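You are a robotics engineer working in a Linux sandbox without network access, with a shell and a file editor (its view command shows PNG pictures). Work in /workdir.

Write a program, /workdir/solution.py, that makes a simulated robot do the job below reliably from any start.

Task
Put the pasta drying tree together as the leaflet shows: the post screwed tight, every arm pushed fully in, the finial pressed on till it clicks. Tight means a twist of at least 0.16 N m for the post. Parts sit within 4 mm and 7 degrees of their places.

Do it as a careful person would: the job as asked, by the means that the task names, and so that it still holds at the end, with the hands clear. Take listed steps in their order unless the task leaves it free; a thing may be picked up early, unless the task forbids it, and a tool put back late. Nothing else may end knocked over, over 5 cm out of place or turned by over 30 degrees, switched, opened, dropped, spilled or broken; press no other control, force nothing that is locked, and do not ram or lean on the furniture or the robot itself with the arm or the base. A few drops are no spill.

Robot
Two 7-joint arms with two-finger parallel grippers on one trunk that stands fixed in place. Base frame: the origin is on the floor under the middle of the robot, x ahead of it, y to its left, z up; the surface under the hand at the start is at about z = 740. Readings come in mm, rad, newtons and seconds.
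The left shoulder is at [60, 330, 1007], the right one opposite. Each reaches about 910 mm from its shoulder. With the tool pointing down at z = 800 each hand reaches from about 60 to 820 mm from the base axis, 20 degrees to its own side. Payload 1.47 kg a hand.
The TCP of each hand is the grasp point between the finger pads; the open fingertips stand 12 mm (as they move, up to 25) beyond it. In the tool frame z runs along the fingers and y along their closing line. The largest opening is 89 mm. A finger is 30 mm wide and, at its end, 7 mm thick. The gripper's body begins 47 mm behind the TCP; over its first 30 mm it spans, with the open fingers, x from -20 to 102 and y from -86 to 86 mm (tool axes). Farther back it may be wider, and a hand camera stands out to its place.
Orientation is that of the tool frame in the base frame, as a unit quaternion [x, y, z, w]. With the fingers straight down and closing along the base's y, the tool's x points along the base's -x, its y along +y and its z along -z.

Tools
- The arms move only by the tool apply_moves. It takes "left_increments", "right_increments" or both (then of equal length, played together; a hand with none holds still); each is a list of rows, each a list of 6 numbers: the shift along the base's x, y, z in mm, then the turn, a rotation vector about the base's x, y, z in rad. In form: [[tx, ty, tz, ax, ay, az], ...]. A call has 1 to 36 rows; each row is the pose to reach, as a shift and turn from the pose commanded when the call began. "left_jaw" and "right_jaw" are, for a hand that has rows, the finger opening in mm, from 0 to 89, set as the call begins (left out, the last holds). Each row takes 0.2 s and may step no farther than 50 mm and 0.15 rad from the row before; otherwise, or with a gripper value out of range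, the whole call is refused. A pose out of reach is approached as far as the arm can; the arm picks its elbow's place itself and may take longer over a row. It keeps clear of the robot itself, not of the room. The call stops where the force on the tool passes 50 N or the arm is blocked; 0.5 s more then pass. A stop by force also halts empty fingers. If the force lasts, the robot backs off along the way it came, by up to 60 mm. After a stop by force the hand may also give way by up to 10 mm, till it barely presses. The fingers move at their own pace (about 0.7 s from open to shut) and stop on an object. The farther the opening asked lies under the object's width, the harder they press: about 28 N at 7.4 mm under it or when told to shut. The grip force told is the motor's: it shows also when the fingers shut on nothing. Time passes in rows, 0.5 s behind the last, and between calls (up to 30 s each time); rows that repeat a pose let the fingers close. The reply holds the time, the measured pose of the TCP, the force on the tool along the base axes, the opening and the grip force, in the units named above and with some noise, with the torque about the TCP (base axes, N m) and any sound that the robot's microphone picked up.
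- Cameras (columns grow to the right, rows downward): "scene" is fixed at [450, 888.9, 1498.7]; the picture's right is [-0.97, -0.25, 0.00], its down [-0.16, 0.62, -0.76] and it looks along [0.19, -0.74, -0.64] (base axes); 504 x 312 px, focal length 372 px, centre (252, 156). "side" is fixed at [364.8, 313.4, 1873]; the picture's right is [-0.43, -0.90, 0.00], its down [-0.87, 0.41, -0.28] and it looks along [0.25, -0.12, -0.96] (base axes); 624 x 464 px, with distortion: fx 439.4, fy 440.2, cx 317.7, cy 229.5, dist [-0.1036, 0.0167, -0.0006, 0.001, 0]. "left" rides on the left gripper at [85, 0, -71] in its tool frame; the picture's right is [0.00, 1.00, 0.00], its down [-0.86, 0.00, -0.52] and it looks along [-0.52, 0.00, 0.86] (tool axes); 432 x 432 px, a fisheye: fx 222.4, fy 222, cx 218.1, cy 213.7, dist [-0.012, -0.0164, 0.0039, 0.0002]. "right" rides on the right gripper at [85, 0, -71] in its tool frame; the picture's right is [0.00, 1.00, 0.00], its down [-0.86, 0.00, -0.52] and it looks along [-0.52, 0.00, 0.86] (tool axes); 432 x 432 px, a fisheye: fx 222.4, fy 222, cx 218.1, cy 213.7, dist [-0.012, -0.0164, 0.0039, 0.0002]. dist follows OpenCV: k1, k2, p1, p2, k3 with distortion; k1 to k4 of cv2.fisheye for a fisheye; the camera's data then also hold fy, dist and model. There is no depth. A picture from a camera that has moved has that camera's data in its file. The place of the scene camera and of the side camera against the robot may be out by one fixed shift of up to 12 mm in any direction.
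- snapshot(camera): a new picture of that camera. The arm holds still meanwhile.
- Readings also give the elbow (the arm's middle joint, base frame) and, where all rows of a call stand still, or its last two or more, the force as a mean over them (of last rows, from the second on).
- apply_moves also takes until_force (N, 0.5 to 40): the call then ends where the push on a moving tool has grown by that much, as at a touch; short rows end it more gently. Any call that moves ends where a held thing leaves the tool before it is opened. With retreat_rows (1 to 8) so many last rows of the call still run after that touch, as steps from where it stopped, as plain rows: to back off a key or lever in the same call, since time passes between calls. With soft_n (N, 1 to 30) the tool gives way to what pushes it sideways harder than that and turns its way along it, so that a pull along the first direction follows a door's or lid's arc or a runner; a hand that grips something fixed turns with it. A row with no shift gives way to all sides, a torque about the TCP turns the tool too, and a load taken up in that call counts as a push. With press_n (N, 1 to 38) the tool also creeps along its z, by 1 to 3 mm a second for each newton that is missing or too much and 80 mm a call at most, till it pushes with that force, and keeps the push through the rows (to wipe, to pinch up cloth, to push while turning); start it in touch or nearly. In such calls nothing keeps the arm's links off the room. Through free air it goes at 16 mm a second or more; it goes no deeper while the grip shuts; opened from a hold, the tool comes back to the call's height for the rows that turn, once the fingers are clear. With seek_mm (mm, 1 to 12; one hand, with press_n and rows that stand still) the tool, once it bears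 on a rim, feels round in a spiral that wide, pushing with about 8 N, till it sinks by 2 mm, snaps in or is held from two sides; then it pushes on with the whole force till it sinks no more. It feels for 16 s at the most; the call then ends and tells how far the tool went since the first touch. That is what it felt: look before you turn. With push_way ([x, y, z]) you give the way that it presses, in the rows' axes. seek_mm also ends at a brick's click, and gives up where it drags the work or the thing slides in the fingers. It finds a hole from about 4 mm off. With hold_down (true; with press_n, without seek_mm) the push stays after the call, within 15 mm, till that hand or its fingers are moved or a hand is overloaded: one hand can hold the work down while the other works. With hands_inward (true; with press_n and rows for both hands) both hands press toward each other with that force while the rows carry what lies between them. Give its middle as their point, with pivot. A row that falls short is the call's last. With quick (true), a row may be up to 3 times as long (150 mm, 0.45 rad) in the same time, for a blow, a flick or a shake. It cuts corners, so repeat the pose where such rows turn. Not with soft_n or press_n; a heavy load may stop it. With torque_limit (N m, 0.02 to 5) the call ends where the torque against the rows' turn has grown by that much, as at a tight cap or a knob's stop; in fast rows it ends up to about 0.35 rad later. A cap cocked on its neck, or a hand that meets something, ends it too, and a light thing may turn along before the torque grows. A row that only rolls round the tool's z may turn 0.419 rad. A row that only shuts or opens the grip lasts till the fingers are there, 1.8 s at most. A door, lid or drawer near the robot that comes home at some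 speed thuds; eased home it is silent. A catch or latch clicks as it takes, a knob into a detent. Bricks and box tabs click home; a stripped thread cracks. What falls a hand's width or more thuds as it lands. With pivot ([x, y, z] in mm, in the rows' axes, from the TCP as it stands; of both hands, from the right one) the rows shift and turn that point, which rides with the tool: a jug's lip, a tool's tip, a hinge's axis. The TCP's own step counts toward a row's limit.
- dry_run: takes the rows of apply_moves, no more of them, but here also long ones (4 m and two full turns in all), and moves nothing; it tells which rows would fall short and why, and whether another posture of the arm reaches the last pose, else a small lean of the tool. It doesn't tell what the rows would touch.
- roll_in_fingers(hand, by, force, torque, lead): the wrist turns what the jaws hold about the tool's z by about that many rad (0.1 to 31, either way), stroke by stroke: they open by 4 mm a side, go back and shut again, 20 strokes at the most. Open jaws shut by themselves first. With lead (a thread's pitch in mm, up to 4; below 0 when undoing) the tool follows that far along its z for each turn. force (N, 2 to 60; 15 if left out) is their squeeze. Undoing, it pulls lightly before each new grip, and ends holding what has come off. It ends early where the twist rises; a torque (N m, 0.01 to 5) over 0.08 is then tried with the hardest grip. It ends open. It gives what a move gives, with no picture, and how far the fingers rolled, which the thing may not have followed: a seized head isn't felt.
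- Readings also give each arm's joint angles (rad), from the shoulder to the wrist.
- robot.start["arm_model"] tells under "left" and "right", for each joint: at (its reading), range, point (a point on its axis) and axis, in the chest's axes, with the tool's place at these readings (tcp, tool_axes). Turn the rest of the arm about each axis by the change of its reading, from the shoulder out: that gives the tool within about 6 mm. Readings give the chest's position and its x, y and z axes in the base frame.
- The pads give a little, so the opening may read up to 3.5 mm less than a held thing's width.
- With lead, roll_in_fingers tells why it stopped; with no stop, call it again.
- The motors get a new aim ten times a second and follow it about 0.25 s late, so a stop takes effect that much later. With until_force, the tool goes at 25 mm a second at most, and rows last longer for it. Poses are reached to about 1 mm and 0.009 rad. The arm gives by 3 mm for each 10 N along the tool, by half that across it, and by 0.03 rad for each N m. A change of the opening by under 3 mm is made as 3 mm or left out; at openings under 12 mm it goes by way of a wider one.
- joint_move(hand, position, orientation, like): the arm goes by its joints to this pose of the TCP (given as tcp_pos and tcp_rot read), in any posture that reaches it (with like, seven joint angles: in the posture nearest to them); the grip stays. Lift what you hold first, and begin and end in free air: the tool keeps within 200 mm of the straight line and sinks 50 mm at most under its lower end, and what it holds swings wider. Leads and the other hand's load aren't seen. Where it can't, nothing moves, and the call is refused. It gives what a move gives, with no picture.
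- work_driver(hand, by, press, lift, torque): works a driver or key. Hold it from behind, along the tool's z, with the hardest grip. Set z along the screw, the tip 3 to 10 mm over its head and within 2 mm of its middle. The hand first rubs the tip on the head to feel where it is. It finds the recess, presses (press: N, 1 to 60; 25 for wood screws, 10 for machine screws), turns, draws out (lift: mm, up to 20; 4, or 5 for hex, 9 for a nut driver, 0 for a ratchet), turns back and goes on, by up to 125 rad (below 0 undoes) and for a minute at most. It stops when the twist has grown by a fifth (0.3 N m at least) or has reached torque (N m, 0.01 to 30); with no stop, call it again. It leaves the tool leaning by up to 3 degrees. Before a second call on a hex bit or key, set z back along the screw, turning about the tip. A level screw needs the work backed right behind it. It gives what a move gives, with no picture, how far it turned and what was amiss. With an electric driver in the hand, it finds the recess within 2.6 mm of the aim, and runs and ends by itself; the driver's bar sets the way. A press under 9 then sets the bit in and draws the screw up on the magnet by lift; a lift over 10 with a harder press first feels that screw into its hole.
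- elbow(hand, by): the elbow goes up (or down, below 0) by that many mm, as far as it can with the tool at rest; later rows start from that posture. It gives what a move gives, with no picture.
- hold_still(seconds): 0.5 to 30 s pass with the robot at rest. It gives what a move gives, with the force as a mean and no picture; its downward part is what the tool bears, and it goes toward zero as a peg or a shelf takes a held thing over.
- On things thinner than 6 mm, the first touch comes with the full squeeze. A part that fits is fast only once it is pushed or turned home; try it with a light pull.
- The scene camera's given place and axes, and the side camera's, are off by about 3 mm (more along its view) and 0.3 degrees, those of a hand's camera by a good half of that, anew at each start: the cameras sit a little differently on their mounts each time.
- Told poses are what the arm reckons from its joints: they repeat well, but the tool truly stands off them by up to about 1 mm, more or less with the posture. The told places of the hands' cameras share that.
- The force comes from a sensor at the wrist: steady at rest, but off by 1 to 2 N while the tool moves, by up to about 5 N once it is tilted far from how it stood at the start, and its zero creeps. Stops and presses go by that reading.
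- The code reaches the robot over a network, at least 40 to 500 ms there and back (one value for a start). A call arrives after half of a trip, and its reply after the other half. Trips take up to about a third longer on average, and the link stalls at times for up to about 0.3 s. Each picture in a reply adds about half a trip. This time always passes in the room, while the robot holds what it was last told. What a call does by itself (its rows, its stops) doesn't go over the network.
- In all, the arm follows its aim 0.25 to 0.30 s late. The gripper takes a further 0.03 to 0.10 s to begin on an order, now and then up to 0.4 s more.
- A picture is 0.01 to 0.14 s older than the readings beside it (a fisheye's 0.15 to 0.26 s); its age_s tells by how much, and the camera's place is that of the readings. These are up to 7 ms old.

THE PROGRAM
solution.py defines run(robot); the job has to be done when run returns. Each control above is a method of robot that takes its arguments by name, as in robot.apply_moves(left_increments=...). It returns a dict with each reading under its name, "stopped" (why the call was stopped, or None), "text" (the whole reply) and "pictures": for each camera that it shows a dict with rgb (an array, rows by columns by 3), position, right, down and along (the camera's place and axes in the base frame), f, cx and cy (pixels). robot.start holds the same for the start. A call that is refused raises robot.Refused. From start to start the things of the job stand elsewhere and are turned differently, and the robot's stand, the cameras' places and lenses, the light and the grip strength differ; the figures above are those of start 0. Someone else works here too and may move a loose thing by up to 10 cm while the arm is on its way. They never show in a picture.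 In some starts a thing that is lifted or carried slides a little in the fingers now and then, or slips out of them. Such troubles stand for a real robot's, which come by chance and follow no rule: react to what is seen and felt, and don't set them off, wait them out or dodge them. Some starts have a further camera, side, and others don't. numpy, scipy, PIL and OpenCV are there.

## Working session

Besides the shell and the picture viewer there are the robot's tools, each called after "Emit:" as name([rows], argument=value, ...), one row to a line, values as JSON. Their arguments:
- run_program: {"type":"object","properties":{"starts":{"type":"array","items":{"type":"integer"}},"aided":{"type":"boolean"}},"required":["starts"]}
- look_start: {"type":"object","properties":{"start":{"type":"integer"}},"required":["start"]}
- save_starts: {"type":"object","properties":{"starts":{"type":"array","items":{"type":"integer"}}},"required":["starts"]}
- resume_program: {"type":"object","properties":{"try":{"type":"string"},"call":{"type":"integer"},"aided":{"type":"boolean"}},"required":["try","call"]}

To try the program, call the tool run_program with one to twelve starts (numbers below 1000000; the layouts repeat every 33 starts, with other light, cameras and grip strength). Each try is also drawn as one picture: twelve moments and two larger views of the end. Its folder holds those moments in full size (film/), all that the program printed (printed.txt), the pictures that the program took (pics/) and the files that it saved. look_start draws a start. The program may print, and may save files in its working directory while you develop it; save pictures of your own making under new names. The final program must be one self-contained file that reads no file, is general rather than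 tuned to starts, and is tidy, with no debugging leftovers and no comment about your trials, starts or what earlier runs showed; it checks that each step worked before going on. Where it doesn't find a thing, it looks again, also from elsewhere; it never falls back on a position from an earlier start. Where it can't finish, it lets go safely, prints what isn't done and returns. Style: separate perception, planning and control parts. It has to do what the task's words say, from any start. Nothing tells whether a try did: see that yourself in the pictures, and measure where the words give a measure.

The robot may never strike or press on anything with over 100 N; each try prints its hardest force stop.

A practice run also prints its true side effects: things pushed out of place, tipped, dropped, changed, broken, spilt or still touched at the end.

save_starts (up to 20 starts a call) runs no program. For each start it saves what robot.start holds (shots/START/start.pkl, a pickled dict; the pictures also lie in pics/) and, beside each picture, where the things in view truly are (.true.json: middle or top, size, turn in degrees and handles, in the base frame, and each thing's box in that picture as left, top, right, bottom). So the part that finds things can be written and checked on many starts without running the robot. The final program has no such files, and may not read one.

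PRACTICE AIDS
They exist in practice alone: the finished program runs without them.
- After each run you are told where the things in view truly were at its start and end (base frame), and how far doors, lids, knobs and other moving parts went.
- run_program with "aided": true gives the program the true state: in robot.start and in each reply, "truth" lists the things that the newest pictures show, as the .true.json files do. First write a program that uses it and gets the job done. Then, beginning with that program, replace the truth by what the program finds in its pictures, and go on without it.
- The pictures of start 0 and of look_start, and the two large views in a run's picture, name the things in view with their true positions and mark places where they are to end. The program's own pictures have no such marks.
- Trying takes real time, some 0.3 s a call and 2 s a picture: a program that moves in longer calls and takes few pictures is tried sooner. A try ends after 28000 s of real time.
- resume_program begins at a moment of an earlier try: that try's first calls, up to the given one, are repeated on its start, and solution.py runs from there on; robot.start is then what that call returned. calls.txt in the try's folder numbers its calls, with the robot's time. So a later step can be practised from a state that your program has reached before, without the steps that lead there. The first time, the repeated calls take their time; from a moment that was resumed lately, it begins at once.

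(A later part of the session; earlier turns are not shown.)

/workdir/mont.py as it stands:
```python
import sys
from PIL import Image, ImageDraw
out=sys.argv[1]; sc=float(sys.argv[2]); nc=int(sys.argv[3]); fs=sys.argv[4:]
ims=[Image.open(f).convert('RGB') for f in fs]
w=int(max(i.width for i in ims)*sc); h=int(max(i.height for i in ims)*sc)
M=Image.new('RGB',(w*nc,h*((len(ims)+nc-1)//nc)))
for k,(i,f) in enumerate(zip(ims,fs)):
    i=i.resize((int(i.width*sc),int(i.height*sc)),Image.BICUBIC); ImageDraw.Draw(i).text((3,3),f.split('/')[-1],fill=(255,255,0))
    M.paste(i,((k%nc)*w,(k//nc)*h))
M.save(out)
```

View /workdir/runs/038_start101/film.png

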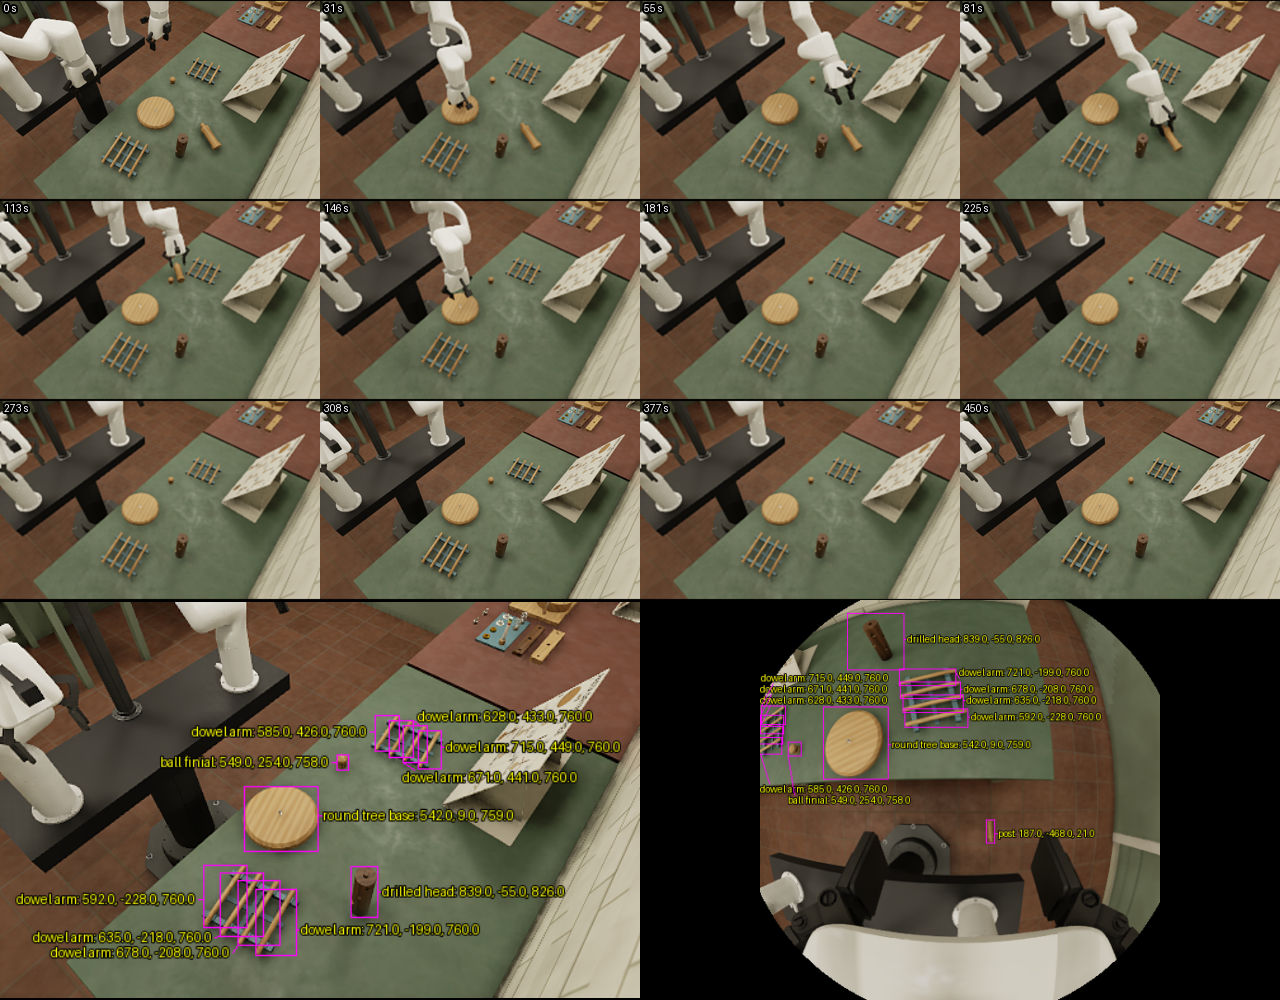

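```bash
cd /workdir; cat src/e_task.py | sed -n 1,420p
```

```text
# =============================================================================
# The job
# =============================================================================

TIGHT, TIGHTENING = 0.22, 0.34      # N m: the least twist to accept, and the twist to go for
WHOLE_THREAD = 2 * np.pi * (THREAD_TURNS + 0.3)
VIEWPOINTS = np.array([(600, 430, 1150), (600, -430, 1150), (650, 120, 1230), (650, -120, 1230),
                       (330, 60, 1230), (330, 500, 1100), (330, -500, 1100)], float)
STANDING_OUT = (2.3, 3.0, 3.5)      # how far an arm may stand out before it is given a first, second and third push
GOLDEN_ANGLE = np.pi * (3 - np.sqrt(5))


class Job:
    """The leaflet's steps in their order: post, head, arms from low to high, finial."""

    def __init__(self, robot):
        readings = dict(robot.start)
        self.robot, self.world = robot, World()
        self.hands = left, right = [Hand(robot, side, readings) for side in SIDES]
        left.other, right.other = right, left
        self.eyes = Eyes(robot, self.hands, self.world)
        self.planner = Planner(self.world)
        self.room_known = self.tight = self.clicked = self.checked = False
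        self.to_turn = WHOLE_THREAD     # what the post still has to be turned, at the most
        self.proud = []                 # fitted arms that stand out and are to be pushed
        self.stuck = []                 # those that still stand out after their last push
        self.pushes = Counter()
        self.station = None

    # ---- the order of work --------------------------------------------------

    def steps_left(self):
        world = self.world
        arms = len(world.fitted_arms())
        steps = [("the post is not on the base", self.stand_post, world.post.state == "fitted"),
                 ("the post is not screwed tight", self.screw_post, self.tight),
                 ("the head is not on the post", self.fit_head, world.head.state == "fitted"),
                 ("it is not clear which arms are in", self.look_over, not world.arms_doubted),
                 ("an arm is not pushed fully in", self.push_arm, not self.proud),
                 (f"only {arms} of {len(world.arms)} arms are in", self.fit_arm, arms == len(world.arms)),
                 ("the arms have not been looked over", self.look_over, self.checked),
                 ("the finial is not on the head", self.fit_finial, world.finial.state == "fitted"),
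                 ("the finial has not clicked", self.press_finial, self.clicked)]
        return [(lack, step) for lack, step, done in steps if not done]

    def work(self):
        in_a_row = in_all = 0
        while self.steps_left() and in_a_row < 10 and in_all < 40:
            try:
                if in_a_row or not self.room_known:
                    self.take_stock(put_down=in_a_row % 2 == 0)
                self.steps_left()[0][1]()
                in_a_row = 0
            except Setback as setback:
                print(f"Setback: {setback}.")
                if isinstance(setback, Slip):
                    self.world.catch(setback.part, setback.place)
                in_a_row, in_all = in_a_row + 1, in_all + 1

    def finish(self):
        """Leave nothing in the hands, take them away, and say how far the job got."""
        actions = Hand.withdraw, partial(self.put_down, for_good=True), self.park
        for action, _, hand in itertools.product(actions, range(2), self.hands):
            try:
                action(hand)
            except Setback as setback:
                print(f"While clearing up: {setback}.")
        lacks = [lack for lack, _ in self.steps_left()]
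        lacks += [f"arm {arm.hole + 1} does not go fully in" for arm in self.stuck if arm.state == "fitted"]
        print("Not done: " + "; ".join(lacks) + "." if lacks else "The tree is put together.")

    # ---- getting about and looking ------------------------------------------

    def travel(self, hand, joints):
        hand.withdraw()
        if not hand.other.stays and joints is not hand.lookout:
            self.park(hand.other)
        route = self.planner.travel(hand, joints)
        if route is None:
            raise Setback(f"the {hand.side} arm has no clear way")
        for posture in route:
            hand.go_by_joints(posture)

    def park(self, hand):
        hand.withdraw()
        if not hand.parked:
            self.travel(hand, hand.lookout)

    def go_to(self, hand, path, what):
        """Bring a hand to where a path begins."""
        if path is None:
            raise Setback(f"the {hand.side} hand has no way to {what}")
        self.travel(hand, path.first)

    def way_over_tree(self, height, tilts=(0.0,)):
        """The hand that comes down best on the tree to this height, and its path."""
        self.require(self.world.base)
        for hand in self.hands:
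            self.put_down(hand)
        ways = [(path.cost + 4 * tilt, hand, path) for hand in self.hands for tilt in tilts
                if (path := self.planner.way_from_above(hand, height, tilt=tilt))]
        if not ways:
            raise Setback("no hand gets over the tree")
        return min(ways, key=lambda way: way[0])[1:]

    def come_over_tree(self, hand, path):
        """Go to where a path down on the tree begins and centre there; returns where it then ends."""
        world, planned = self.world, self.world.base.pose.foot
        self.travel(hand, path.first)
        hand.set_jaw(62)
        view = self.eyes.hand_view(hand)
        self.eyes.follow(view, world.base)
        if world.head.state == "fitted":
            self.eyes.measure_head(view, [3 * X, 3 * Y])
        positions = path.positions + world.base.pose.foot - planned
        hand.move(path.rotation, positions[STAGE])
        hand.way_out = [hand.aim]
        return positions[GOAL]

    def take_stock(self, put_down):
        """Take the empty hands back and see where everything is, from more places if need be."""
        world, self.station = self.world, None
        for hand in self.hands:
            hand.withdraw()
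        for hand in sorted(self.hands, key=lambda hand: self.planner.travel(hand, hand.lookout) is None):
            if not hand.part:
                self.park(hand)
        if self.room_known:
            views = [self.eyes.hand_view(hand) for hand in self.hands]
        else:
            views, self.room_known = self.eyes.learn_room(), True
        self.eyes.confirm(views)
        lost = [part for part in world.kit if part.pose is None]
        if not any(self.eyes.search(views) for views in itertools.chain([views], self.further_views())):
            for part in world.kit:
                part.astray |= part.pose is None
        if world.fitted_arms() and world.base.pose is not None:
            self.eyes.measure_arms(views)
        for part in lost:
            if part.astray and part.pose is not None and part is not world.base and part.state == "loose":
                self.inspect(part)
        for hand in self.hands if put_down else ():
            self.put_down(hand)

    def look_from(self, *spots):
        """Views down from these spots, by a hand that gets to all of them; none if there is no such hand."""
        for hand in sorted(self.hands, key=lambda hand: (hand.stays, length(hand.arm.shoulder - spots[0]))):
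            if all(paths := [self.planner.way_to_view(hand, spot) for spot in spots]):
                views = []
                for path in paths:
                    self.travel(hand, path.first)
                    views.append(self.eyes.hand_view(hand))
                return views
        return []

    def further_views(self):
        for camera in ("scene", "side"):
            if camera in self.robot.start["pictures"]:
                yield [self.eyes.fixed_view(camera)]
        yield from filter(None, map(self.look_from, VIEWPOINTS))

    def inspect(self, part):
        """Look from two sides at a part that has gone astray, for it may lie on something."""
        across = Y if part.pose.upright else unit(np.cross(UP, part.pose.axis))
        for height in (190, 280, 460):
            over = at_height(part.middle, TABLE + height)
            if views := self.look_from(over + 0.29 * height * across, over - 0.29 * height * across):
                return self.eyes.triangulate(views, part)

    @staticmethod
    def require(part):
        if part.pose is None:
            raise Setback(f"the {part.shape.name} cannot be found")

    # ---- handling parts -----------------------------------------------------

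    def close_on(self, grasp, drag=None):
        """Come down on a loose part, measuring it on the way, and shut the jaws on it."""
        hand, part, hold, path = grasp.hand, grasp.part, grasp.hold, grasp.path
        self.planner.tries[hand, part, hold] += 1
        self.travel(hand, path.first)
        hand.set_jaw(hold.opening)
        for place in (STAGE, HOVER) if length(path.positions[HOVER] - hand.position) > 35 else (HOVER,):
            if place == HOVER:
                hand.advance(path.rotation, path.positions[HOVER])
            self.eyes.follow(self.eyes.hand_view(hand), part)
            path = self.planner.way_to_take(hand, part, hold, drag, only=path.index)
            if path is None or length(turn_vector(path.rotation @ hand.rotation.T)) > 0.4:
                raise Setback(f"the {part.shape.name} has to be taken in another way")
        hand.move(path.rotation, path.positions[HOVER])
        hand.way_out.append(hand.aim)
        goal = path.positions[GOAL]
        if hand.feel(goal, 4, (0, 4)) and length(hand.position - goal) > 3:
            part.doubted = True
            raise Setback(f"the fingers touched something on their way to the {part.shape.name}")
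        hand.grip(hold.width, part.shape.name)

    def take(self, grasp):
        hand, part = grasp.hand, grasp.part
        self.close_on(grasp)
        hand.in_hand = tip_first(part.shape, grasp.hold.centred(part.pose.seen_from(hand.rotation, hand.position)))
        hand.part, part.state, part.astray = part, "held", False
        hand.way_out[1:] = [(hand.aim[0], hand.aim[1] + 18 * UP)]
        hand.withdraw()

    @staticmethod
    def leave(hand, pose, state, path):
        """Open the jaws and go away from a part that has been put in its place."""
        hand.part.pose, hand.part.state = pose, state
        hand.way_out = [(hand.aim[0], hand.position + spot - path.positions[GOAL])
                        for spot in path.positions[:GOAL:-1]]
        hand.release()
        hand.withdraw()

    def put_down(self, hand, keep_clear=None, for_good=False):
        """Put what the hand carries in a free place."""
        if hand.part:
            keep_clear = keep_clear or self.tree_disc()
            path, pose = self.planner.way_to_rest(hand, hand.part, hand.in_hand, keep_clear, for_good)
            self.go_to(hand, path, f"a free place for the {hand.part.shape.name}")
            hand.advance(path.rotation, path.positions[HOVER])
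            hand.feel(path.positions[GOAL] - 6 * UP, 3, (0, 12))
            self.leave(hand, pose, "loose", path)

    def tree_disc(self):
        base = self.world.base.pose
        return [] if base is None else [at_height(base.foot, BASE.radius + 70)]

    def shift(self, parts, keep_clear):
        """Move one of these loose parts out of these discs (x, y, radius), to where it can be taken for fitting."""
        planner, hands = self.planner, [hand for hand in self.hands if not hand.part]
        for part in parts:
            if grasp := planner.grasp(part, "shift", hands,
                                      lambda hand, in_hand: planner.way_to_rest(hand, part, in_hand, keep_clear)[0]):
                self.take(grasp)
                return self.put_down(grasp.hand, keep_clear)
        raise Setback(f"the {parts[0].shape.name} is out of reach")

    def fetch(self, part, onward):
        """Get a part into a hand, held so that onward(hand, in_hand) finds a way; returns the hand."""
        self.require(part)
        for hand in self.hands:
            if hand.part is part and onward(hand, hand.in_hand):
                return hand
            self.put_down(hand)
        toppled = part.shape is FINIAL and not part.pose.upright        # it is stood up first, for a true hold
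        grasp = None if toppled else self.planner.grasp(part, "fit", self.hands, onward)
        if grasp is None:
            self.shift([part], self.tree_disc())
            grasp = self.planner.grasp(part, "fit", self.hands, onward)
        if grasp is None:
            raise Setback(f"the {part.shape.name} cannot be brought to its place")
        self.take(grasp)
        return grasp.hand

    def bring_over(self, part, height, depth):
        """Bring a part over a pin this long on the tree's axis; returns the hand and its path."""
        world = self.world

        def way(hand, in_hand):
            return self.planner.way_to_set(hand, part.shape, in_hand, Pose(world.on_axis(height), UP), depth)

        self.require(world.base)
        hand = self.fetch(part, way)
        path = way(hand, hand.in_hand)
        self.go_to(hand, path, "the top of the tree")
        self.eyes.follow(self.eyes.hand_view(hand), world.base)
        hand.move(*tool_pose(hand.in_hand, Pose(world.on_axis(hand.held_pose.foot[2]), UP), hand.aim[0][:, 1]))
        hand.way_out = [hand.aim]
        return hand, path

    def hover(self, hand, foot):
        """Hold the carried part upright with its foot here, and see how it sits; returns the view."""
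        hand.move(*tool_pose(hand.in_hand, Pose(foot, UP), hand.aim[0][:, 1]))
        view = self.eyes.hand_view(hand)
        self.eyes.measure_held(hand, view)
        return view

    @staticmethod
    def push_in(hand, seat, depth, force):
        """Slide the held part along its axis into a seat this deep; returns how far short it stops."""
        rotation, position = tool_pose(hand.in_hand, seat, hand.aim[0][:, 1])
        hand.move(rotation, position + max(hand.short_of(seat), depth + 4) * seat.axis)
        hand.feel(position - 8 * seat.axis, force, (0, 12), (depth + 4, depth + 13))
        return hand.short_of(seat)

    def find_pin(self, hand, height, depth, spacing, count):
        """Lower the held part over a pin, at spots ever farther from the measured one; tells whether it went on.

        A touch above the pin's top means that the part has slid down in the fingers; the search then starts over.
        """
        index = 0
        for _ in range(count):
            spot = self.world.on_axis(height) + spacing * np.sqrt(index) * level(GOLDEN_ANGLE * index)
            short = self.push_in(hand, Pose(spot, UP), depth, 4)
            if short < -3.5:
                raise Setback(f"the {hand.part.shape.name} has gone down beside its pin")
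            if short < depth - 4:
                self.world.place_tree(spot)
                return True
            index += 1
            if short > depth + 1.5:
                hand.in_hand, index = hand.in_hand.shifted((depth - short) * hand.in_hand.axis), 0
            hand.shift(11 * UP)
        return False

    def stack(self, part, height, depth):
        """Set a part over a pin this long on the tree's axis; returns the hand and its path."""
        world = self.world
        hand, path = self.bring_over(part, height, depth)
        for spacing in (1.0, 1.3, 1.8):
            self.eyes.follow(self.hover(hand, world.on_axis(height + depth + 28)), world.base)
            if self.find_pin(hand, height, depth, spacing, 10):
                return hand, path
        raise Setback(f"the {part.shape.name} does not go onto its pin")

    @staticmethod
    def touch_top(hand, goal):
        """Feel down with shut fingers; returns how far over the goal they touch, or None."""
        hand.set_jaw(0)
        return hand.position[2] - goal[2] if hand.feel(goal - 5 * UP, 3, (0, 18)) else None

    # ---- the base and the post ----------------------------------------------

    def place_base(self):
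        """Slide the base by its stud to where both hands reach over it."""
        world = self.world
        for _ in range(5):
            self.require(world.base)
            site, blockers, usable = plan_site(world, np.array([hand.arm.shoulder for hand in self.hands]))
            drag = site - world.base.pose.foot
            if not usable:
                raise Setback("there is no place for the base that both hands reach")
            if length(drag) < 1:
                return
            for hand in self.hands:
                self.put_down(hand)
            if blockers:
                track = np.linspace(world.base.pose.foot, site, 8)
                self.shift(blockers, [at_height(spot, BASE.radius + 50) for spot in track])
                continue
            grasp = self.planner.grasp(world.base, "shift", self.hands, drag=drag)
            if grasp is None:
                raise Setback("the base is out of reach")
            hand = grasp.hand
            self.close_on(grasp, drag)
            start = hand.position
            try:
                hand.move(hand.aim[0], hand.aim[1] + site - world.base.pose.foot, pace=0.3)
            finally:
                moved = hand.position - start
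                hand.way_out = [(rotation, position + moved) for rotation, position in hand.way_out[:1]]
                world.place_tree(world.base.pose.foot + moved)
            hand.withdraw()
            self.eyes.follow(self.eyes.hand_view(hand), world.base)
        raise Setback("the base does not come to a good place")

    def stand_post(self):
        world = self.world
        self.place_base()
        hand, path = self.stack(world.post, BASE_TOP + THREAD_LENGTH, STUD_LENGTH - THREAD_LENGTH)
        self.leave(hand, Pose(world.on_axis(BASE_TOP + THREAD_LENGTH), UP), "fitted", path)
        self.to_turn = WHOLE_THREAD

    def screw_post(self):
        """Run the post down its thread, then tighten it while the other hand holds the base down."""
        world = self.world
        hand, path = self.way_over_tree(SHOULDER + 10)
        goal = self.come_over_tree(hand, path)
        try:
            if hand.feel(goal, 5):
                raise Setback("the fingers touched something on their way to the post")
            self.run_down(hand)
            world.place_tree(hand.position)
            self.tighten(hand)
        finally:
            hand.way_out = [(hand.aim[0], at_height(hand.position, path.positions[STAGE, 2]))]
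        hand.withdraw()
        hand.way_out = [hand.aim]
        proud = self.touch_top(hand, world.on_axis(SHOULDER + TENON_LENGTH + fingertip(0)))
        hand.withdraw()
        if proud is None or proud > THREAD_LENGTH / 2:
            self.to_turn = WHOLE_THREAD
            raise Setback("the post is not down on the base")
        self.tight = True

    def grip_post(self, hand):
        try:
            hand.grip(2 * POST.radius, "post")
        except Setback:
            if hand.opening < 15:
                self.world.post.lose()
            raise

    def run_down(self, hand):
        """Turn the post in long strokes. The base is free and turns along once the post is down."""
        while self.to_turn > 0:
            hand.roll(hand.roll_room(1))
            self.grip_post(hand)
            hand.shift(-UP)
            stroke = hand.roll_room(-1)
            if hand.roll(-stroke):
                raise Setback("the post does not turn")
            self.to_turn -= stroke
            hand.release()

    def tighten(self, hand):
        helper = hand.other
        away = heading_of(hand.position - helper.arm.shoulder)
        hand.roll(np.clip((away + 0.3 - heading_of(hand.rotation[:, 0])) % (2 * np.pi), 0.9, hand.roll_room(1)))
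        hand.busy = True
        path = self.planner.way_to_brace(helper)
        helper.set_jaw(0)
        self.go_to(helper, path, "the rim of the base")
        helper.advance(path.rotation, path.positions[HOVER])
        if not helper.feel(path.positions[GOAL] - 8 * UP, 3, (0, 10)):
            raise Setback("the base is not felt under the fingers")
        helper.press(-UP, 15, hold_down=True)
        for _ in range(9):
            start = hand.rotation
```

```bash
cd /workdir; R=runs/038_start101/pics; python3 mont.py v/f101.png 0.75 4 $R/020_left.png $R/024_left.png $R/026_left.png $R/038_left.png $R/043_left.png $R/045_left.png $R/057_left.png $R/061_left.png $R/065_left.png $R/067_left.png $R/070_left.png $R/079_left.png $R/086_left.png $R/090_left.png $R/100_left.png $R/101_right.png; ls runs/038_start101/film
```

```text
00_0s.png
01_31s.png
02_55s.png
03_81s.png
04_113s.png
05_146s.png
06_181s.png
07_225s.png
08_273s.png
09_308s.png
10_377s.png
11_450s.png
```

View /workdir/v/f101.png

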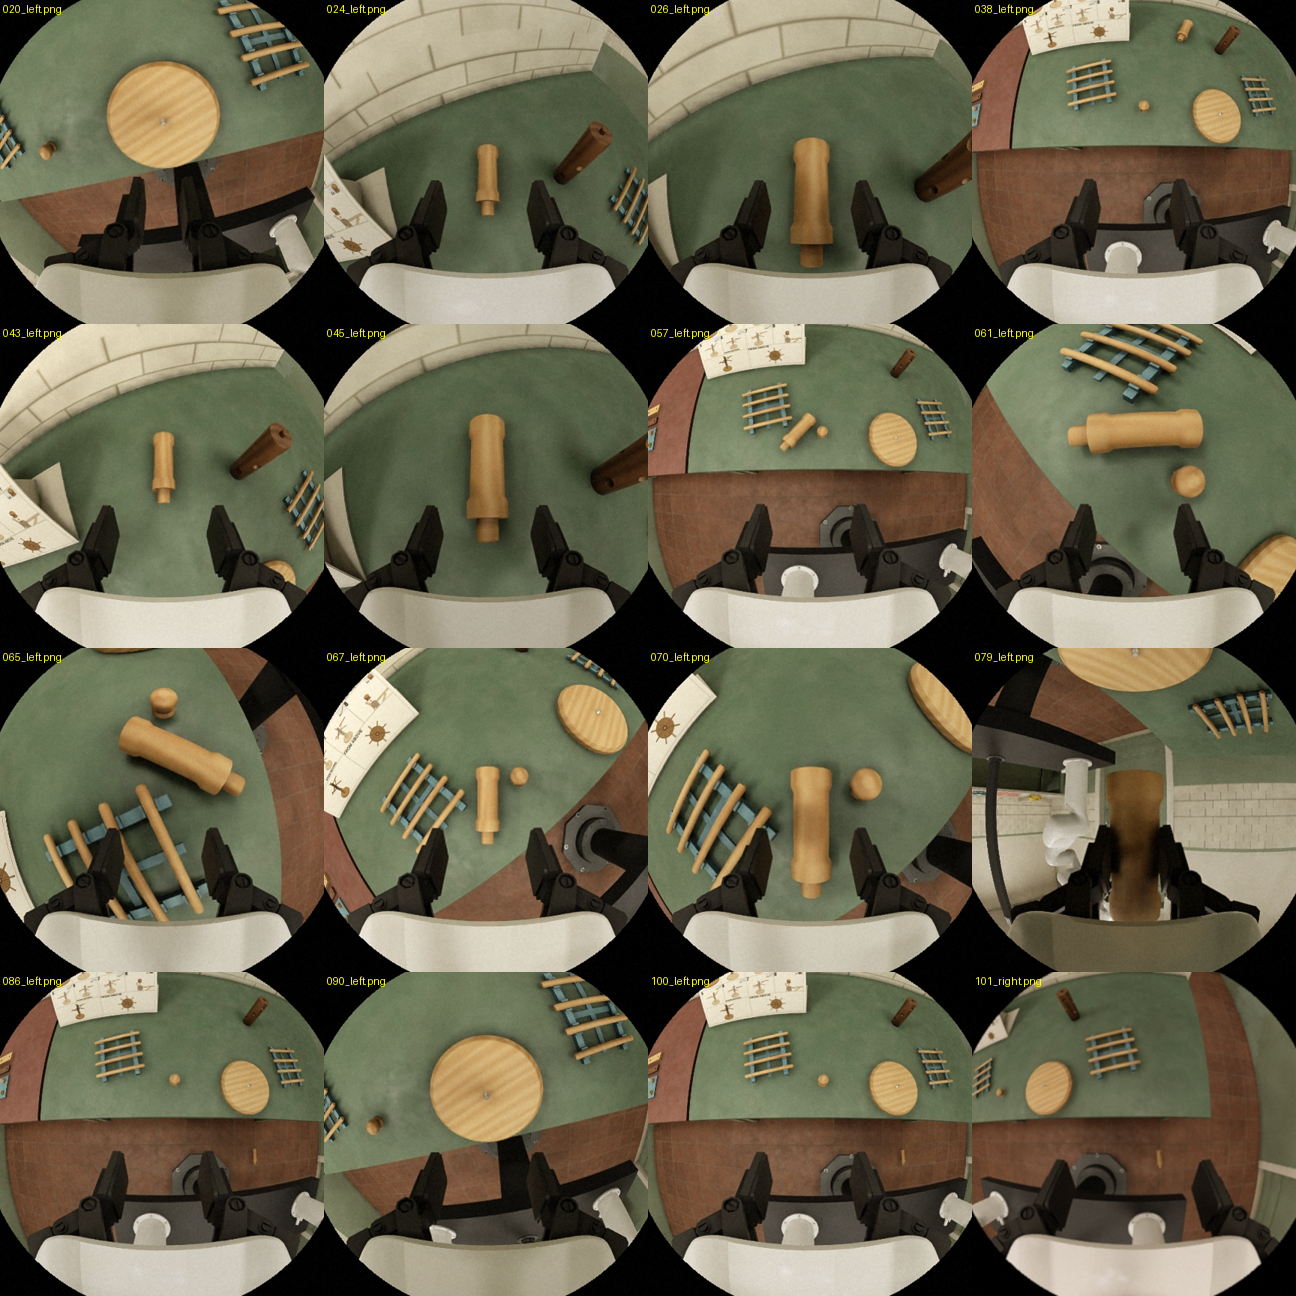

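```bash
cd /workdir; cat src/d_control.py; sed -n 420,746p src/e_task.py
```

```text
# =============================================================================
# Control
# =============================================================================

class Hand:
    """Moves one arm, and keeps track of what its gripper holds."""

    def __init__(self, robot, side, readings):
        self.robot, self.side, self.readings = robot, side, readings
        self.arm = Arm(robot.start, side)
        self.other = None
        self.camera_place = CAMERA_IN_TOOL
        self.commanded = None       # rotation and position, while they are known
        self.width = None           # of what the jaws are shut on
        self.part = None            # that it carries
        self.in_hand = None         # that part's pose in the tool frame
        self.way_out = []           # tool poses that lead back to free air, the nearest last
        self.busy = False           # whether it works on the tree together with the other hand
        self.clicked = False
        rotation = pointing(0.0, CAMERA_TILT)
        position = np.array([390, 0.88 * self.arm.shoulder[1], TABLE + 510]) - rotation @ CAMERA_IN_TOOL
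        self.lookout = self.arm.postures(rotation[None], position[None])[0][0, 0]

    def reading(self, name):
        return np.array(self.readings[f"{self.side}_{name}"], float)

    position = property(lambda self: self.reading("tcp_pos"))
    rotation = property(lambda self: Rotation.from_quat(self.reading("tcp_rot")).as_matrix())
    joints = property(lambda self: self.reading("joint angles"))
    opening = property(lambda self: float(np.clip(self.reading("gripper_width"), 0, 89)))
    force = property(lambda self: self.reading("contact_force"))
    torque = property(lambda self: self.reading("ft_torque"))
    aim = property(lambda self: self.commanded or (self.rotation, self.position))
    stays = property(lambda self: self.busy or self.part is not None)
    parked = property(lambda self: np.abs(self.joints - self.lookout).max() < 0.25)
    held_pose = property(lambda self: self.in_hand.moved(self.rotation, self.position))

    def short_of(self, seat):
        """How far the held part still has to go along its axis to take this pose."""
        return (self.held_pose.foot - seat.foot) @ seat.axis

    def tool_balls(self):
        balls = hand_balls(self.opening)
        return np.vstack([balls, part_balls(self.part.shape, self.in_hand)]) if self.part else balls

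    def balls(self, joints=None):
        return self.arm.balls((self.joints if joints is None else joints)[None], self.tool_balls())[0]

    def call(self, control, **arguments):
        try:
            reply = getattr(self.robot, control)(**arguments)
        except self.robot.Refused as refusal:
            raise Refusal(f"the {self.side} arm refused: {refusal}") from refusal
        self.readings.update(reply)
        self.clicked |= any(sound in str(reply.get("heard")) for sound in ("snap", "click"))
        if self.part and self.opening < self.width - 4.5:
            part, self.part = self.part, None
            part.lose()
            raise Slip(part, self.held_pose.foot)
        return reply

    def picture(self):
        return self.call("snapshot", camera=self.side)["pictures"][self.side]

    def run(self, rows, jaw=None, **options):
        """Play rows, which count from the commanded pose; returns why they were stopped, or None."""
        rows, before, self.commanded = np.asarray(rows, float), self.commanded, None
        if jaw is not None:
            options[f"{self.side}_jaw"] = float(jaw)
        stopped = self.call("apply_moves", **{f"{self.side}_increments": rows.tolist()}, **options)["stopped"]
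        if before and not stopped and length(before[1] + rows[-1, :3] - self.position) < 12:
            self.commanded = turn(rows[-1, 3:]) @ before[0], before[1] + rows[-1, :3]
        elif before or stopped or rows.any():
            self.commanded = self.rotation, self.position
        return stopped

    def move(self, rotation, position, pace=0.7):
        """Go straight to a pose, starting and ending gently. After a press, the first go falls short."""
        for goes_left in (0,) if self.commanded else (2, 1, 0):
            step = np.append(position - self.aim[1], turn_vector(rotation @ self.aim[0].T))
            count = int(np.clip(np.ceil(1.5 * max(length(step[:3]) / 48, length(step[3:]) / 0.145) / pace), 1, 35))
            share = np.append(np.arange(1, count + 1) / count, 1)
            stopped = self.run(np.outer(share ** 2 * (3 - 2 * share), step))
            if stopped or not goes_left or length(position - self.position) < 3:
                break
            self.commanded = None
        if stopped or length(position - self.position) > 15:
            raise Setback(f"the {self.side} hand was held up ({stopped or 'out of reach'})")

    def advance(self, rotation, position):
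        """Move, and remember the way back."""
        self.way_out.append(self.aim)
        self.move(rotation, position)

    def shift(self, vector):
        self.run([np.append(vector, np.zeros(3))])

    def feel(self, goal, force, *slow):
        """Go toward a position until a touch, slowly in these ranges of the way left; tells whether it touched."""
        way = goal - self.aim[1]
        left = np.linspace(length(way), 0, 200)
        paces = np.full(len(left), 5.0)
        for low, high in slow:
            paces[(left >= low) & (left <= high)] = 1.0
        rows = np.cumsum(length(way) / len(left) / paces)
        count = int(np.clip(np.ceil(rows[-1]), 1, 35))
        shares = np.interp(np.linspace(0, rows[-1], count + 1)[1:], rows, np.linspace(0, 1, len(left)))
        return bool(self.run(np.outer(np.append(shares, 1), np.append(way, np.zeros(3))), until_force=force))

    def press(self, way, force, **options):
        """Push with this force. The commanded pose then lies deeper than the tool by an unknown amount."""
        if not self.run(np.zeros((5, 6)), press_n=force, push_way=list(map(float, way)), **options):
            self.commanded = None

    def roll(self, angle, step=0.4, **options):
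        """Turn about the vertical through the TCP, with the tool pointing straight down."""
        count = int(np.clip(np.ceil(abs(angle) / step), 1, 35))
        rows = np.outer(np.append(np.arange(1, count + 1), count) * angle / count, np.append(np.zeros(3), UP))
        return self.run(rows, **options) if abs(angle) > 0.005 else None

    def roll_room(self, direction):
        """How far the wrist can still roll counterclockwise (1) or clockwise (-1), seen from above."""
        wrist = self.joints[6]
        room = wrist - self.arm.low[6] if direction * self.arm.roll_sign > 0 else self.arm.high[6] - wrist
        return max(room - 0.12, 0.0)

    def set_jaw(self, opening):
        for _ in range(3):
            if abs(self.opening - opening) >= 4:
                self.run(np.zeros((1, 6)), opening)

    def grip(self, width, name):
        """Shut the jaws on a thing this wide."""
        self.width = width
        self.run(np.zeros((1, 6)), 0)
        for _ in range(3):
            if self.opening > width + 1.5:
                self.run(np.zeros((1, 6)), 0)
        if not width - 4 < self.opening < width + 2.5:
            raise Setback(f"the {self.side} hand did not get hold of the {name}")

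    def release(self):
        width, self.width, self.part = self.width, None, None
        if width is not None:
            self.set_jaw(min(max(width, self.opening) + 18, 89))
            if self.commanded:
                self.commanded = self.rotation, self.position       # the arm lets up as the jaws open

    def withdraw(self):
        """Let go of anything that it does not carry, and go back to free air the way it came."""
        self.busy = False
        if not self.part:
            self.release()
        while self.way_out:
            self.move(*self.way_out.pop())

    def go_by_joints(self, joints, halvings=3):
        """Go to a posture; a move that the robot refuses as a whole is made in halves."""
        rotation, position = (value[0] for value in self.arm.forward(joints[None])[:2])
        self.commanded = None
        try:
            reply = self.call("joint_move", hand=self.side, position=position.tolist(), like=joints.tolist(),
                              orientation=Rotation.from_matrix(rotation).as_quat().tolist())
        except Refusal:
            if not halvings:
                raise
            self.go_by_joints((self.joints + joints) / 2, halvings - 1)
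            return self.go_by_joints(joints, halvings - 1)
        if reply["stopped"]:
            raise Setback(f"the {self.side} arm was held up ({reply['stopped']})")
        self.commanded = rotation, position


            start = hand.rotation
            twist = self.twist_post(hand)
            if twist >= TIGHT:
                print(f"The post is tight, at {twist:.2f} N m.")
                helper.withdraw()
                return
            hand.roll(turn_vector(start @ hand.rotation.T)[2])
        self.to_turn = WHOLE_THREAD
        raise Setback("the post does not get tight")

    def twist_post(self, hand):
        """Turn the post until it resists, then on in small steps; returns the twist that it bears."""
        slack, twist = hand.torque[2], 0.0
        self.grip_post(hand)
        for _ in range(14 if hand.roll(-0.8, step=0.04, torque_limit=TIGHT) else 0):
            hand.roll(-0.012)
            twist = hand.torque[2] - slack
            if twist >= TIGHTENING:
                break
        hand.release()
        return twist

    # ---- the head and the arms ----------------------------------------------

    def fit_head(self):
        world = self.world
        hand, path = self.stack(world.head, SHOULDER, TENON_LENGTH)
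        if abs(hand.held_pose.foot[2] - SHOULDER) > 3:
            hand.press(-UP, 12)
            self.eyes.measure_held(hand, self.eyes.hand_view(hand))
        if hand.held_pose.foot[2] - SHOULDER > 7:
            raise Setback("the head does not go all the way down")
        self.leave(hand, Pose(world.on_axis(SHOULDER), UP), "fitted", path)

    def fit_arm(self):
        """Fit an arm to the lowest empty hole, and look whether it is fully in."""
        world = self.world
        self.require(world.base)
        holes = sorted(set(range(len(world.arms))) - {arm.hole for arm in world.fitted_arms()})
        hand = self.fetch_arm(holes)
        arm, path = hand.part, self.face_hole(hand, hand.in_hand, holes[0])
        try:
            home = self.insert_arm(hand, holes[0])
        except Slip as slip:
            if length((slip.place - world.base.pose.foot)[:2]) < HEAD.radius - 5:
                self.note_in_hole(arm, holes[0])
            raise
        self.note_in_hole(arm, holes[0])
        self.leave(hand, arm.pose, "fitted", path)
        if arm.stands_out(self.see_arm(hand, arm)) < 8 and home:
            self.proud.remove(arm)
        print(f"Arm {arm.hole + 1} is in its hole.")

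    def note_in_hole(self, arm, hole):
        """An arm is in a hole, and counts as standing out until it is seen not to."""
        arm.state, arm.hole = "fitted", hole
        self.world.turn_head(self.world.hole_heading)
        self.proud.append(arm)
        self.checked, self.pushes[arm] = False, 0

    def see_arm(self, hand, arm):
        """A fitted arm's pose as the hand's camera shows it, or as it should be if that is not clear."""
        view = self.eyes.hand_view(hand)
        pose = self.eyes.locate_arm(view, arm)
        if pose is None and self.eyes.is_gone([view], arm) and not self.eyes.sees_in_hole(view, arm):
            self.world.arms_doubted = True
            raise Setback("an arm does not show in its hole")
        return pose or arm.pose

    def fetch_arm(self, holes):
        """Get an arm into a hand and settle which hand holds the head; returns the hand with the arm."""
        world, planner = self.world, self.planner
        for _ in range(4):
            for hand in self.hands:
                if hand.part:
                    self.station = planner.station(hand, hand.in_hand, holes)
                    if self.station:
                        return hand
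                    self.put_down(hand)
            arms = [arm for arm in world.parts("loose") if arm.shape is DOWEL]
            if not arms:
                raise Setback("no further arm can be found")
            if station := self.station:
                hand = station.holder.other
                own = [arm for arm in arms if arm.middle[1] * np.sign(hand.arm.shoulder[1]) > 0]
                if grasp := self.best_arm(own, hand, lambda *held: planner.way_to_hole(*held, holes[0], station)):
                    self.take(grasp)
                    return hand
                self.leave_station()
            grasps = [grasp for hand in self.hands if (grasp := self.best_arm(arms, hand))]
            for grasp in sorted(grasps, key=lambda grasp: grasp.cost):
                if planner.station(grasp.hand, tip_first(DOWEL, grasp.hold.in_hand()), holes):
                    self.take(grasp)
                    break
            else:
                self.shift(arms, self.tree_disc())
        raise Setback("no arm can be brought to the head")

    def best_arm(self, arms, hand, onward=None):
        grasps = [self.planner.grasp(arm, "fit", [hand], onward) for arm in arms]
        return min(filter(None, grasps), key=lambda grasp: grasp.cost, default=None)

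    def leave_station(self):
        self.station = None
        for hand in self.hands:
            hand.withdraw()

    def face_hole(self, hand, in_hand, hole):
        """Bring the hand before the head, and have the other turn a hole toward it; returns the way in."""
        world, station, holder = self.world, self.station, hand.other
        path = self.planner.way_to_hole(hand, in_hand, hole, station)
        self.go_to(hand, path, "the head")
        if not holder.busy:
            hand.busy = True
            self.come_over_tree(holder, station.holder_path)
            if holder.feel(world.on_axis(holder_height(world)), 4):
                raise Setback("the fingers touched something on their way to the head")
            holder.busy = True
        if world.hole_heading is None:
            self.find_holes(hand)
        self.turn_head(wrap(station.heading - world.hole_heading - HOLE_ANGLES[hole]))
        return path

    def find_holes(self, hand):
        """Look at the bare head from the side, turning it if its holes do not show well."""
        heading = self.station.heading
        hand.advance(hand.aim[0], hand.aim[1] - 110 * level(heading) + 25 * UP)
        for _ in range(4):
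            view = self.eyes.hand_view(hand)
            self.eyes.measure_head(view, [2 * level(heading + np.pi / 2)])
            if self.eyes.measure_holes(view):
                return hand.withdraw()
            self.turn_head(1.2)
        raise Setback("the holes in the head cannot be made out")

    def turn_head(self, angle):
        """Turn the head on its tenon. The holder ends as it began, and presses the tree onto the table."""
        world, holder = self.world, self.station.holder
        holder.release()
        self.eyes.measure_head(self.eyes.hand_view(holder), [2 * X, 2 * Y])
        holder.move(self.station.holder_path.rotation, world.on_axis(holder_height(world)))
        top = holder.way_out[0][1][2]
        try:
            run_up = np.sign(angle) * min(abs(angle), holder.roll_room(-np.sign(angle)))
            holder.roll(-run_up)
            holder.grip(2 * HEAD.radius, "head")
            start = holder.rotation
            holder.roll(angle, step=0.2)
            if world.hole_heading is not None:
                world.turn_head(world.hole_heading + heading_of(holder.rotation[:, 0]) - heading_of(start[:, 0]))
            if abs(angle - run_up) > 0.05:
                holder.release()
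                holder.roll(run_up - angle)
                holder.grip(2 * HEAD.radius, "head")
        finally:
            holder.way_out = [(holder.aim[0], at_height(holder.position, top))]
        holder.shift(-2.5 * UP)

    def insert_arm(self, hand, hole):
        """Push the held arm into a hole; tells whether it went to the bottom.

        If it meets the rim it has slid in the fingers: it is measured anew, then tried higher and lower.
        """
        world, eyes = self.world, self.eyes

        def stand_off(gap):
            seat = world.arm_pose(hole)
            return tool_pose(hand.in_hand, seat.shifted((HOLE_DEPTH + gap) * seat.axis), hand.aim[0][:, 1])

        hand.advance(*stand_off(45))
        for attempt, pitch in enumerate((0, 0, -0.024, 0.024, -0.048, 0.048, -0.072)):
            if attempt < 2:
                hand.move(*stand_off(12), pace=0.4)
                view = eyes.hand_view(hand)
                eyes.measure_head(view, [2 * np.cross(UP, world.arm_pose(hole).axis)])
                eyes.measure_held_arm(hand, view, touched=attempt > 0)
                rise, measured = attempt * eyes.measure_hole(view, hole), hand.in_hand
            hand.in_hand = measured.turned(pitch * Y, ARM_GRIP)
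            seat = world.arm_pose(hole).shifted(rise * UP)
            slack = hand.other.torque[2]
            short = self.push_in(hand, seat, HOLE_DEPTH, 5)
            if short < HOLE_DEPTH - 6:
                short = self.ease_in(hand, hand.position - short * seat.axis, seat.axis, slack)
            if short < 10:
                return short < 4
            if short > HOLE_DEPTH - 6 and attempt == 0:
                hand.in_hand = hand.in_hand.shifted((HOLE_DEPTH - short) * hand.in_hand.axis)
            hand.way_out[1:] = [stand_off(12)]
        raise Setback("the arm does not go into its hole")

    @staticmethod
    def ease_in(hand, home, back, slack):
        """Press an arm home; returns how far the hand stays back from its place for that.

        An arm that binds sideways twists the head in the other hand, which then turns along.
        """
        for goes_left in (3, 2, 1, 0):
            hand.press(-back, 7)
            short, twist = (hand.position - home) @ back, hand.other.torque[2] - slack
            if short < 0 or abs(twist) < 0.045 or not goes_left:
                return short
            hand.other.roll(0.03 * np.sign(twist))

    def push_arm(self):
        """Push home an arm that stands out, with shut fingers on its end, which rises as the arm goes in."""
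        world, arm = self.world, self.proud[0]
        self.require(world.base)
        self.proud.remove(arm)
        self.pushes[arm] += 1
        self.checked = False
        if not (self.station and self.planner.way_to_hole(self.station.holder.other, PUSHING, arm.hole, self.station)):
            self.leave_station()
            stations = [self.planner.station(hand, PUSHING, [arm.hole]) for hand in self.hands]
            self.station = min(filter(None, stations), key=lambda station: station.cost, default=None)
        if self.station is None:
            raise Setback("the arm that stands out cannot be reached")
        hand = self.station.holder.other
        hand.set_jaw(0)
        path = self.face_hole(hand, PUSHING, arm.hole)
        world.turn_head(heading_of(self.see_arm(hand, arm).axis) - HOLE_ANGLES[arm.hole])
        seat = world.arm_pose(arm.hole)
        rotation, home = tool_pose(PUSHING, seat.shifted(-6 * UP), path.rotation[:, 1])
        back = unit(seat.axis - 0.4 * UP)
        hand.advance(rotation, home + 30 * back)
        slack = hand.other.torque[2]
        if not hand.feel(home - 6 * back, 5, (0, 20)):
            raise Setback("the fingers have missed the end of the arm")
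        self.ease_in(hand, home, back, slack)
        hand.way_out.append((rotation, home + 20 * back))
        hand.withdraw()

    def look_over(self):
        """See from above, and from as many sides as it takes, that every arm is still there and fully in."""
        world, eyes = self.world, self.eyes
        self.require(world.base)
        self.leave_station()
        for hand in self.hands:
            self.put_down(hand)
            hand.set_jaw(0)
        measures, headings, shown, missed = {arm: [] for arm in world.fitted_arms()}, [], set(), set()
        while len(headings) < 4 and (unmeasured := [arm for arm in measures if not measures[arm]]):
            view = self.view_from_above(unmeasured, headings)
            seen = eyes.survey(view)
            for arm in seen:
                measures[arm].append(seen[arm])
            if not seen:
                eyes.follow(view, world.base)
            shown |= {arm for arm in unmeasured if arm in seen or eyes.sees_in_hole(view, arm)}
            missed |= {arm for arm in unmeasured if eyes.is_gone([view], arm)}
        self.judge_arms(measures, fallen=missed - shown)

    def view_from_above(self, arms, headings):
        """A view down on these arms of the tree from a new side, whose heading is added to those used."""
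        ways = [(path.cost, hand, path) for hand in self.hands
                if (path := self.planner.way_to_survey(hand, arms, headings))]
        if not ways:
            raise Setback("no hand gets over the tree to look at it")
        _, hand, path = min(ways, key=lambda way: way[0])
        self.travel(hand, path.first)
        headings.append(heading_of(path.rotation[:, 0]))
        hand.run(np.zeros((1, 6)))
        return self.eyes.hand_view(hand)

    def judge_arms(self, measures, fallen):
        """Settle which arms are to be pushed, from how far each was seen to stand out, and which to be looked for."""
        self.proud, self.stuck, self.checked, self.world.arms_doubted = [], [], True, False
        for arm, pushes in ((arm, self.pushes[arm]) for arm in measures):
            protrusion = np.mean(measures[arm] or [STANDING_OUT[1]])        # unmeasured, it gets one push to be sure
            if arm in fallen:
                arm.lose()
            elif protrusion > STANDING_OUT[min(pushes, 2)]:
                (self.proud if pushes < 3 else self.stuck).append(arm)
        if fallen:
            raise Setback("an arm has not stayed in its hole")

    # ---- the finial ---------------------------------------------------------

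    def fit_finial(self):
        self.leave_station()
        for hand in self.hands:
            hand.clicked = False
        hand, path = self.bring_over(self.world.finial, HEAD_TOP, PEG_LENGTH)
        self.find_peg(hand)
        self.press_till_click(hand, (10, 14, 18))
        self.leave(hand, Pose(self.world.on_axis(HEAD_TOP), UP), "fitted", path)

    def find_peg(self, hand):
        """Set the finial on its peg, which is measured with the finial held beside it."""
        world = self.world
        for spacing in (0.4, 0.5, 0.7):
            beside = world.on_axis(HEAD_TOP + PEG_LENGTH + 20) - 45 * level(heading_of(hand.rotation[:, 0]))
            self.eyes.measure_head(self.hover(hand, beside), [3 * X, 3 * Y], above=140)
            if self.find_pin(hand, HEAD_TOP, PEG_LENGTH, spacing, 20):
                return
        raise Setback("the finial does not go onto its peg")

    def press_till_click(self, hand, forces):
        for force in forces:
            if not hand.clicked:
                hand.press(-UP, force)
        if hand.clicked:
            print("The finial has clicked.")
            self.clicked, self.checked = True, False

    def press_finial(self):
        """Press on the ball with shut fingers, harder than the grip could."""
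        finial = self.world.finial
        hand, path = self.way_over_tree(HEAD_TOP + FINIAL.length + fingertip(0), (0.0, 0.15, 0.3))
        proud = self.touch_top(hand, self.come_over_tree(hand, path))
        if proud is None:
            finial.lose()
        elif proud > PEG_LENGTH - 2:
            finial.state, finial.pose = "loose", finial.pose.shifted(proud * UP)
        if finial.state != "fitted":
            raise Setback("the finial is not on its peg")
        self.press_till_click(hand, (18, 25, 32, 38))
        hand.withdraw()
        if not self.clicked:
            raise Setback("the finial does not click")


def run(robot):
    job = Job(robot)
    try:
        job.work()
    finally:
        job.finish()
```

```bash
cd /workdir/runs; for d in $(ls -d 0[2-3]*_start* | sort); do n=$(grep -c "slipped" $d/printed.txt 2>/dev/null); if [ "$n" != "0" ] && [ -n "$n" ]; then echo "$d: $(grep slipped $d/printed.txt | sed 's/.*Setback: the //; s/ slipped.*//' | tr '\n' ',')"; fi; done; echo; ls -d 0[2-3]*_start* | wc -l
```

```text
020_start0: arm,
020_start15: post,post,arm,
020_start29: post,
020_start3: post,arm,
023_start1: arm,
023_start29: post,arm,
023_start8: post,arm,arm,
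024_start13: head,
024_start14: post,head,head,arm,
024_start17: head,
024_start18: head,
024_start20: head,arm,arm,finial,
024_start21: head,arm,finial,
027_start13: head,finial,
027_start17: head,finial,
027_start22: head,finial,
028_start57: arm,
028_start59: post,post,
030_start58: arm,arm,
034_start66: post,arm,
034_start70: arm,
034_start72: arm,
035_start73: post,finial,
035_start77: head,arm,
035_start83: arm,
035_start84: head,
037_start73: head,
037_start86: arm,arm,arm,arm,
038_start101: post,post,post,
038_start97: arm,

89
```

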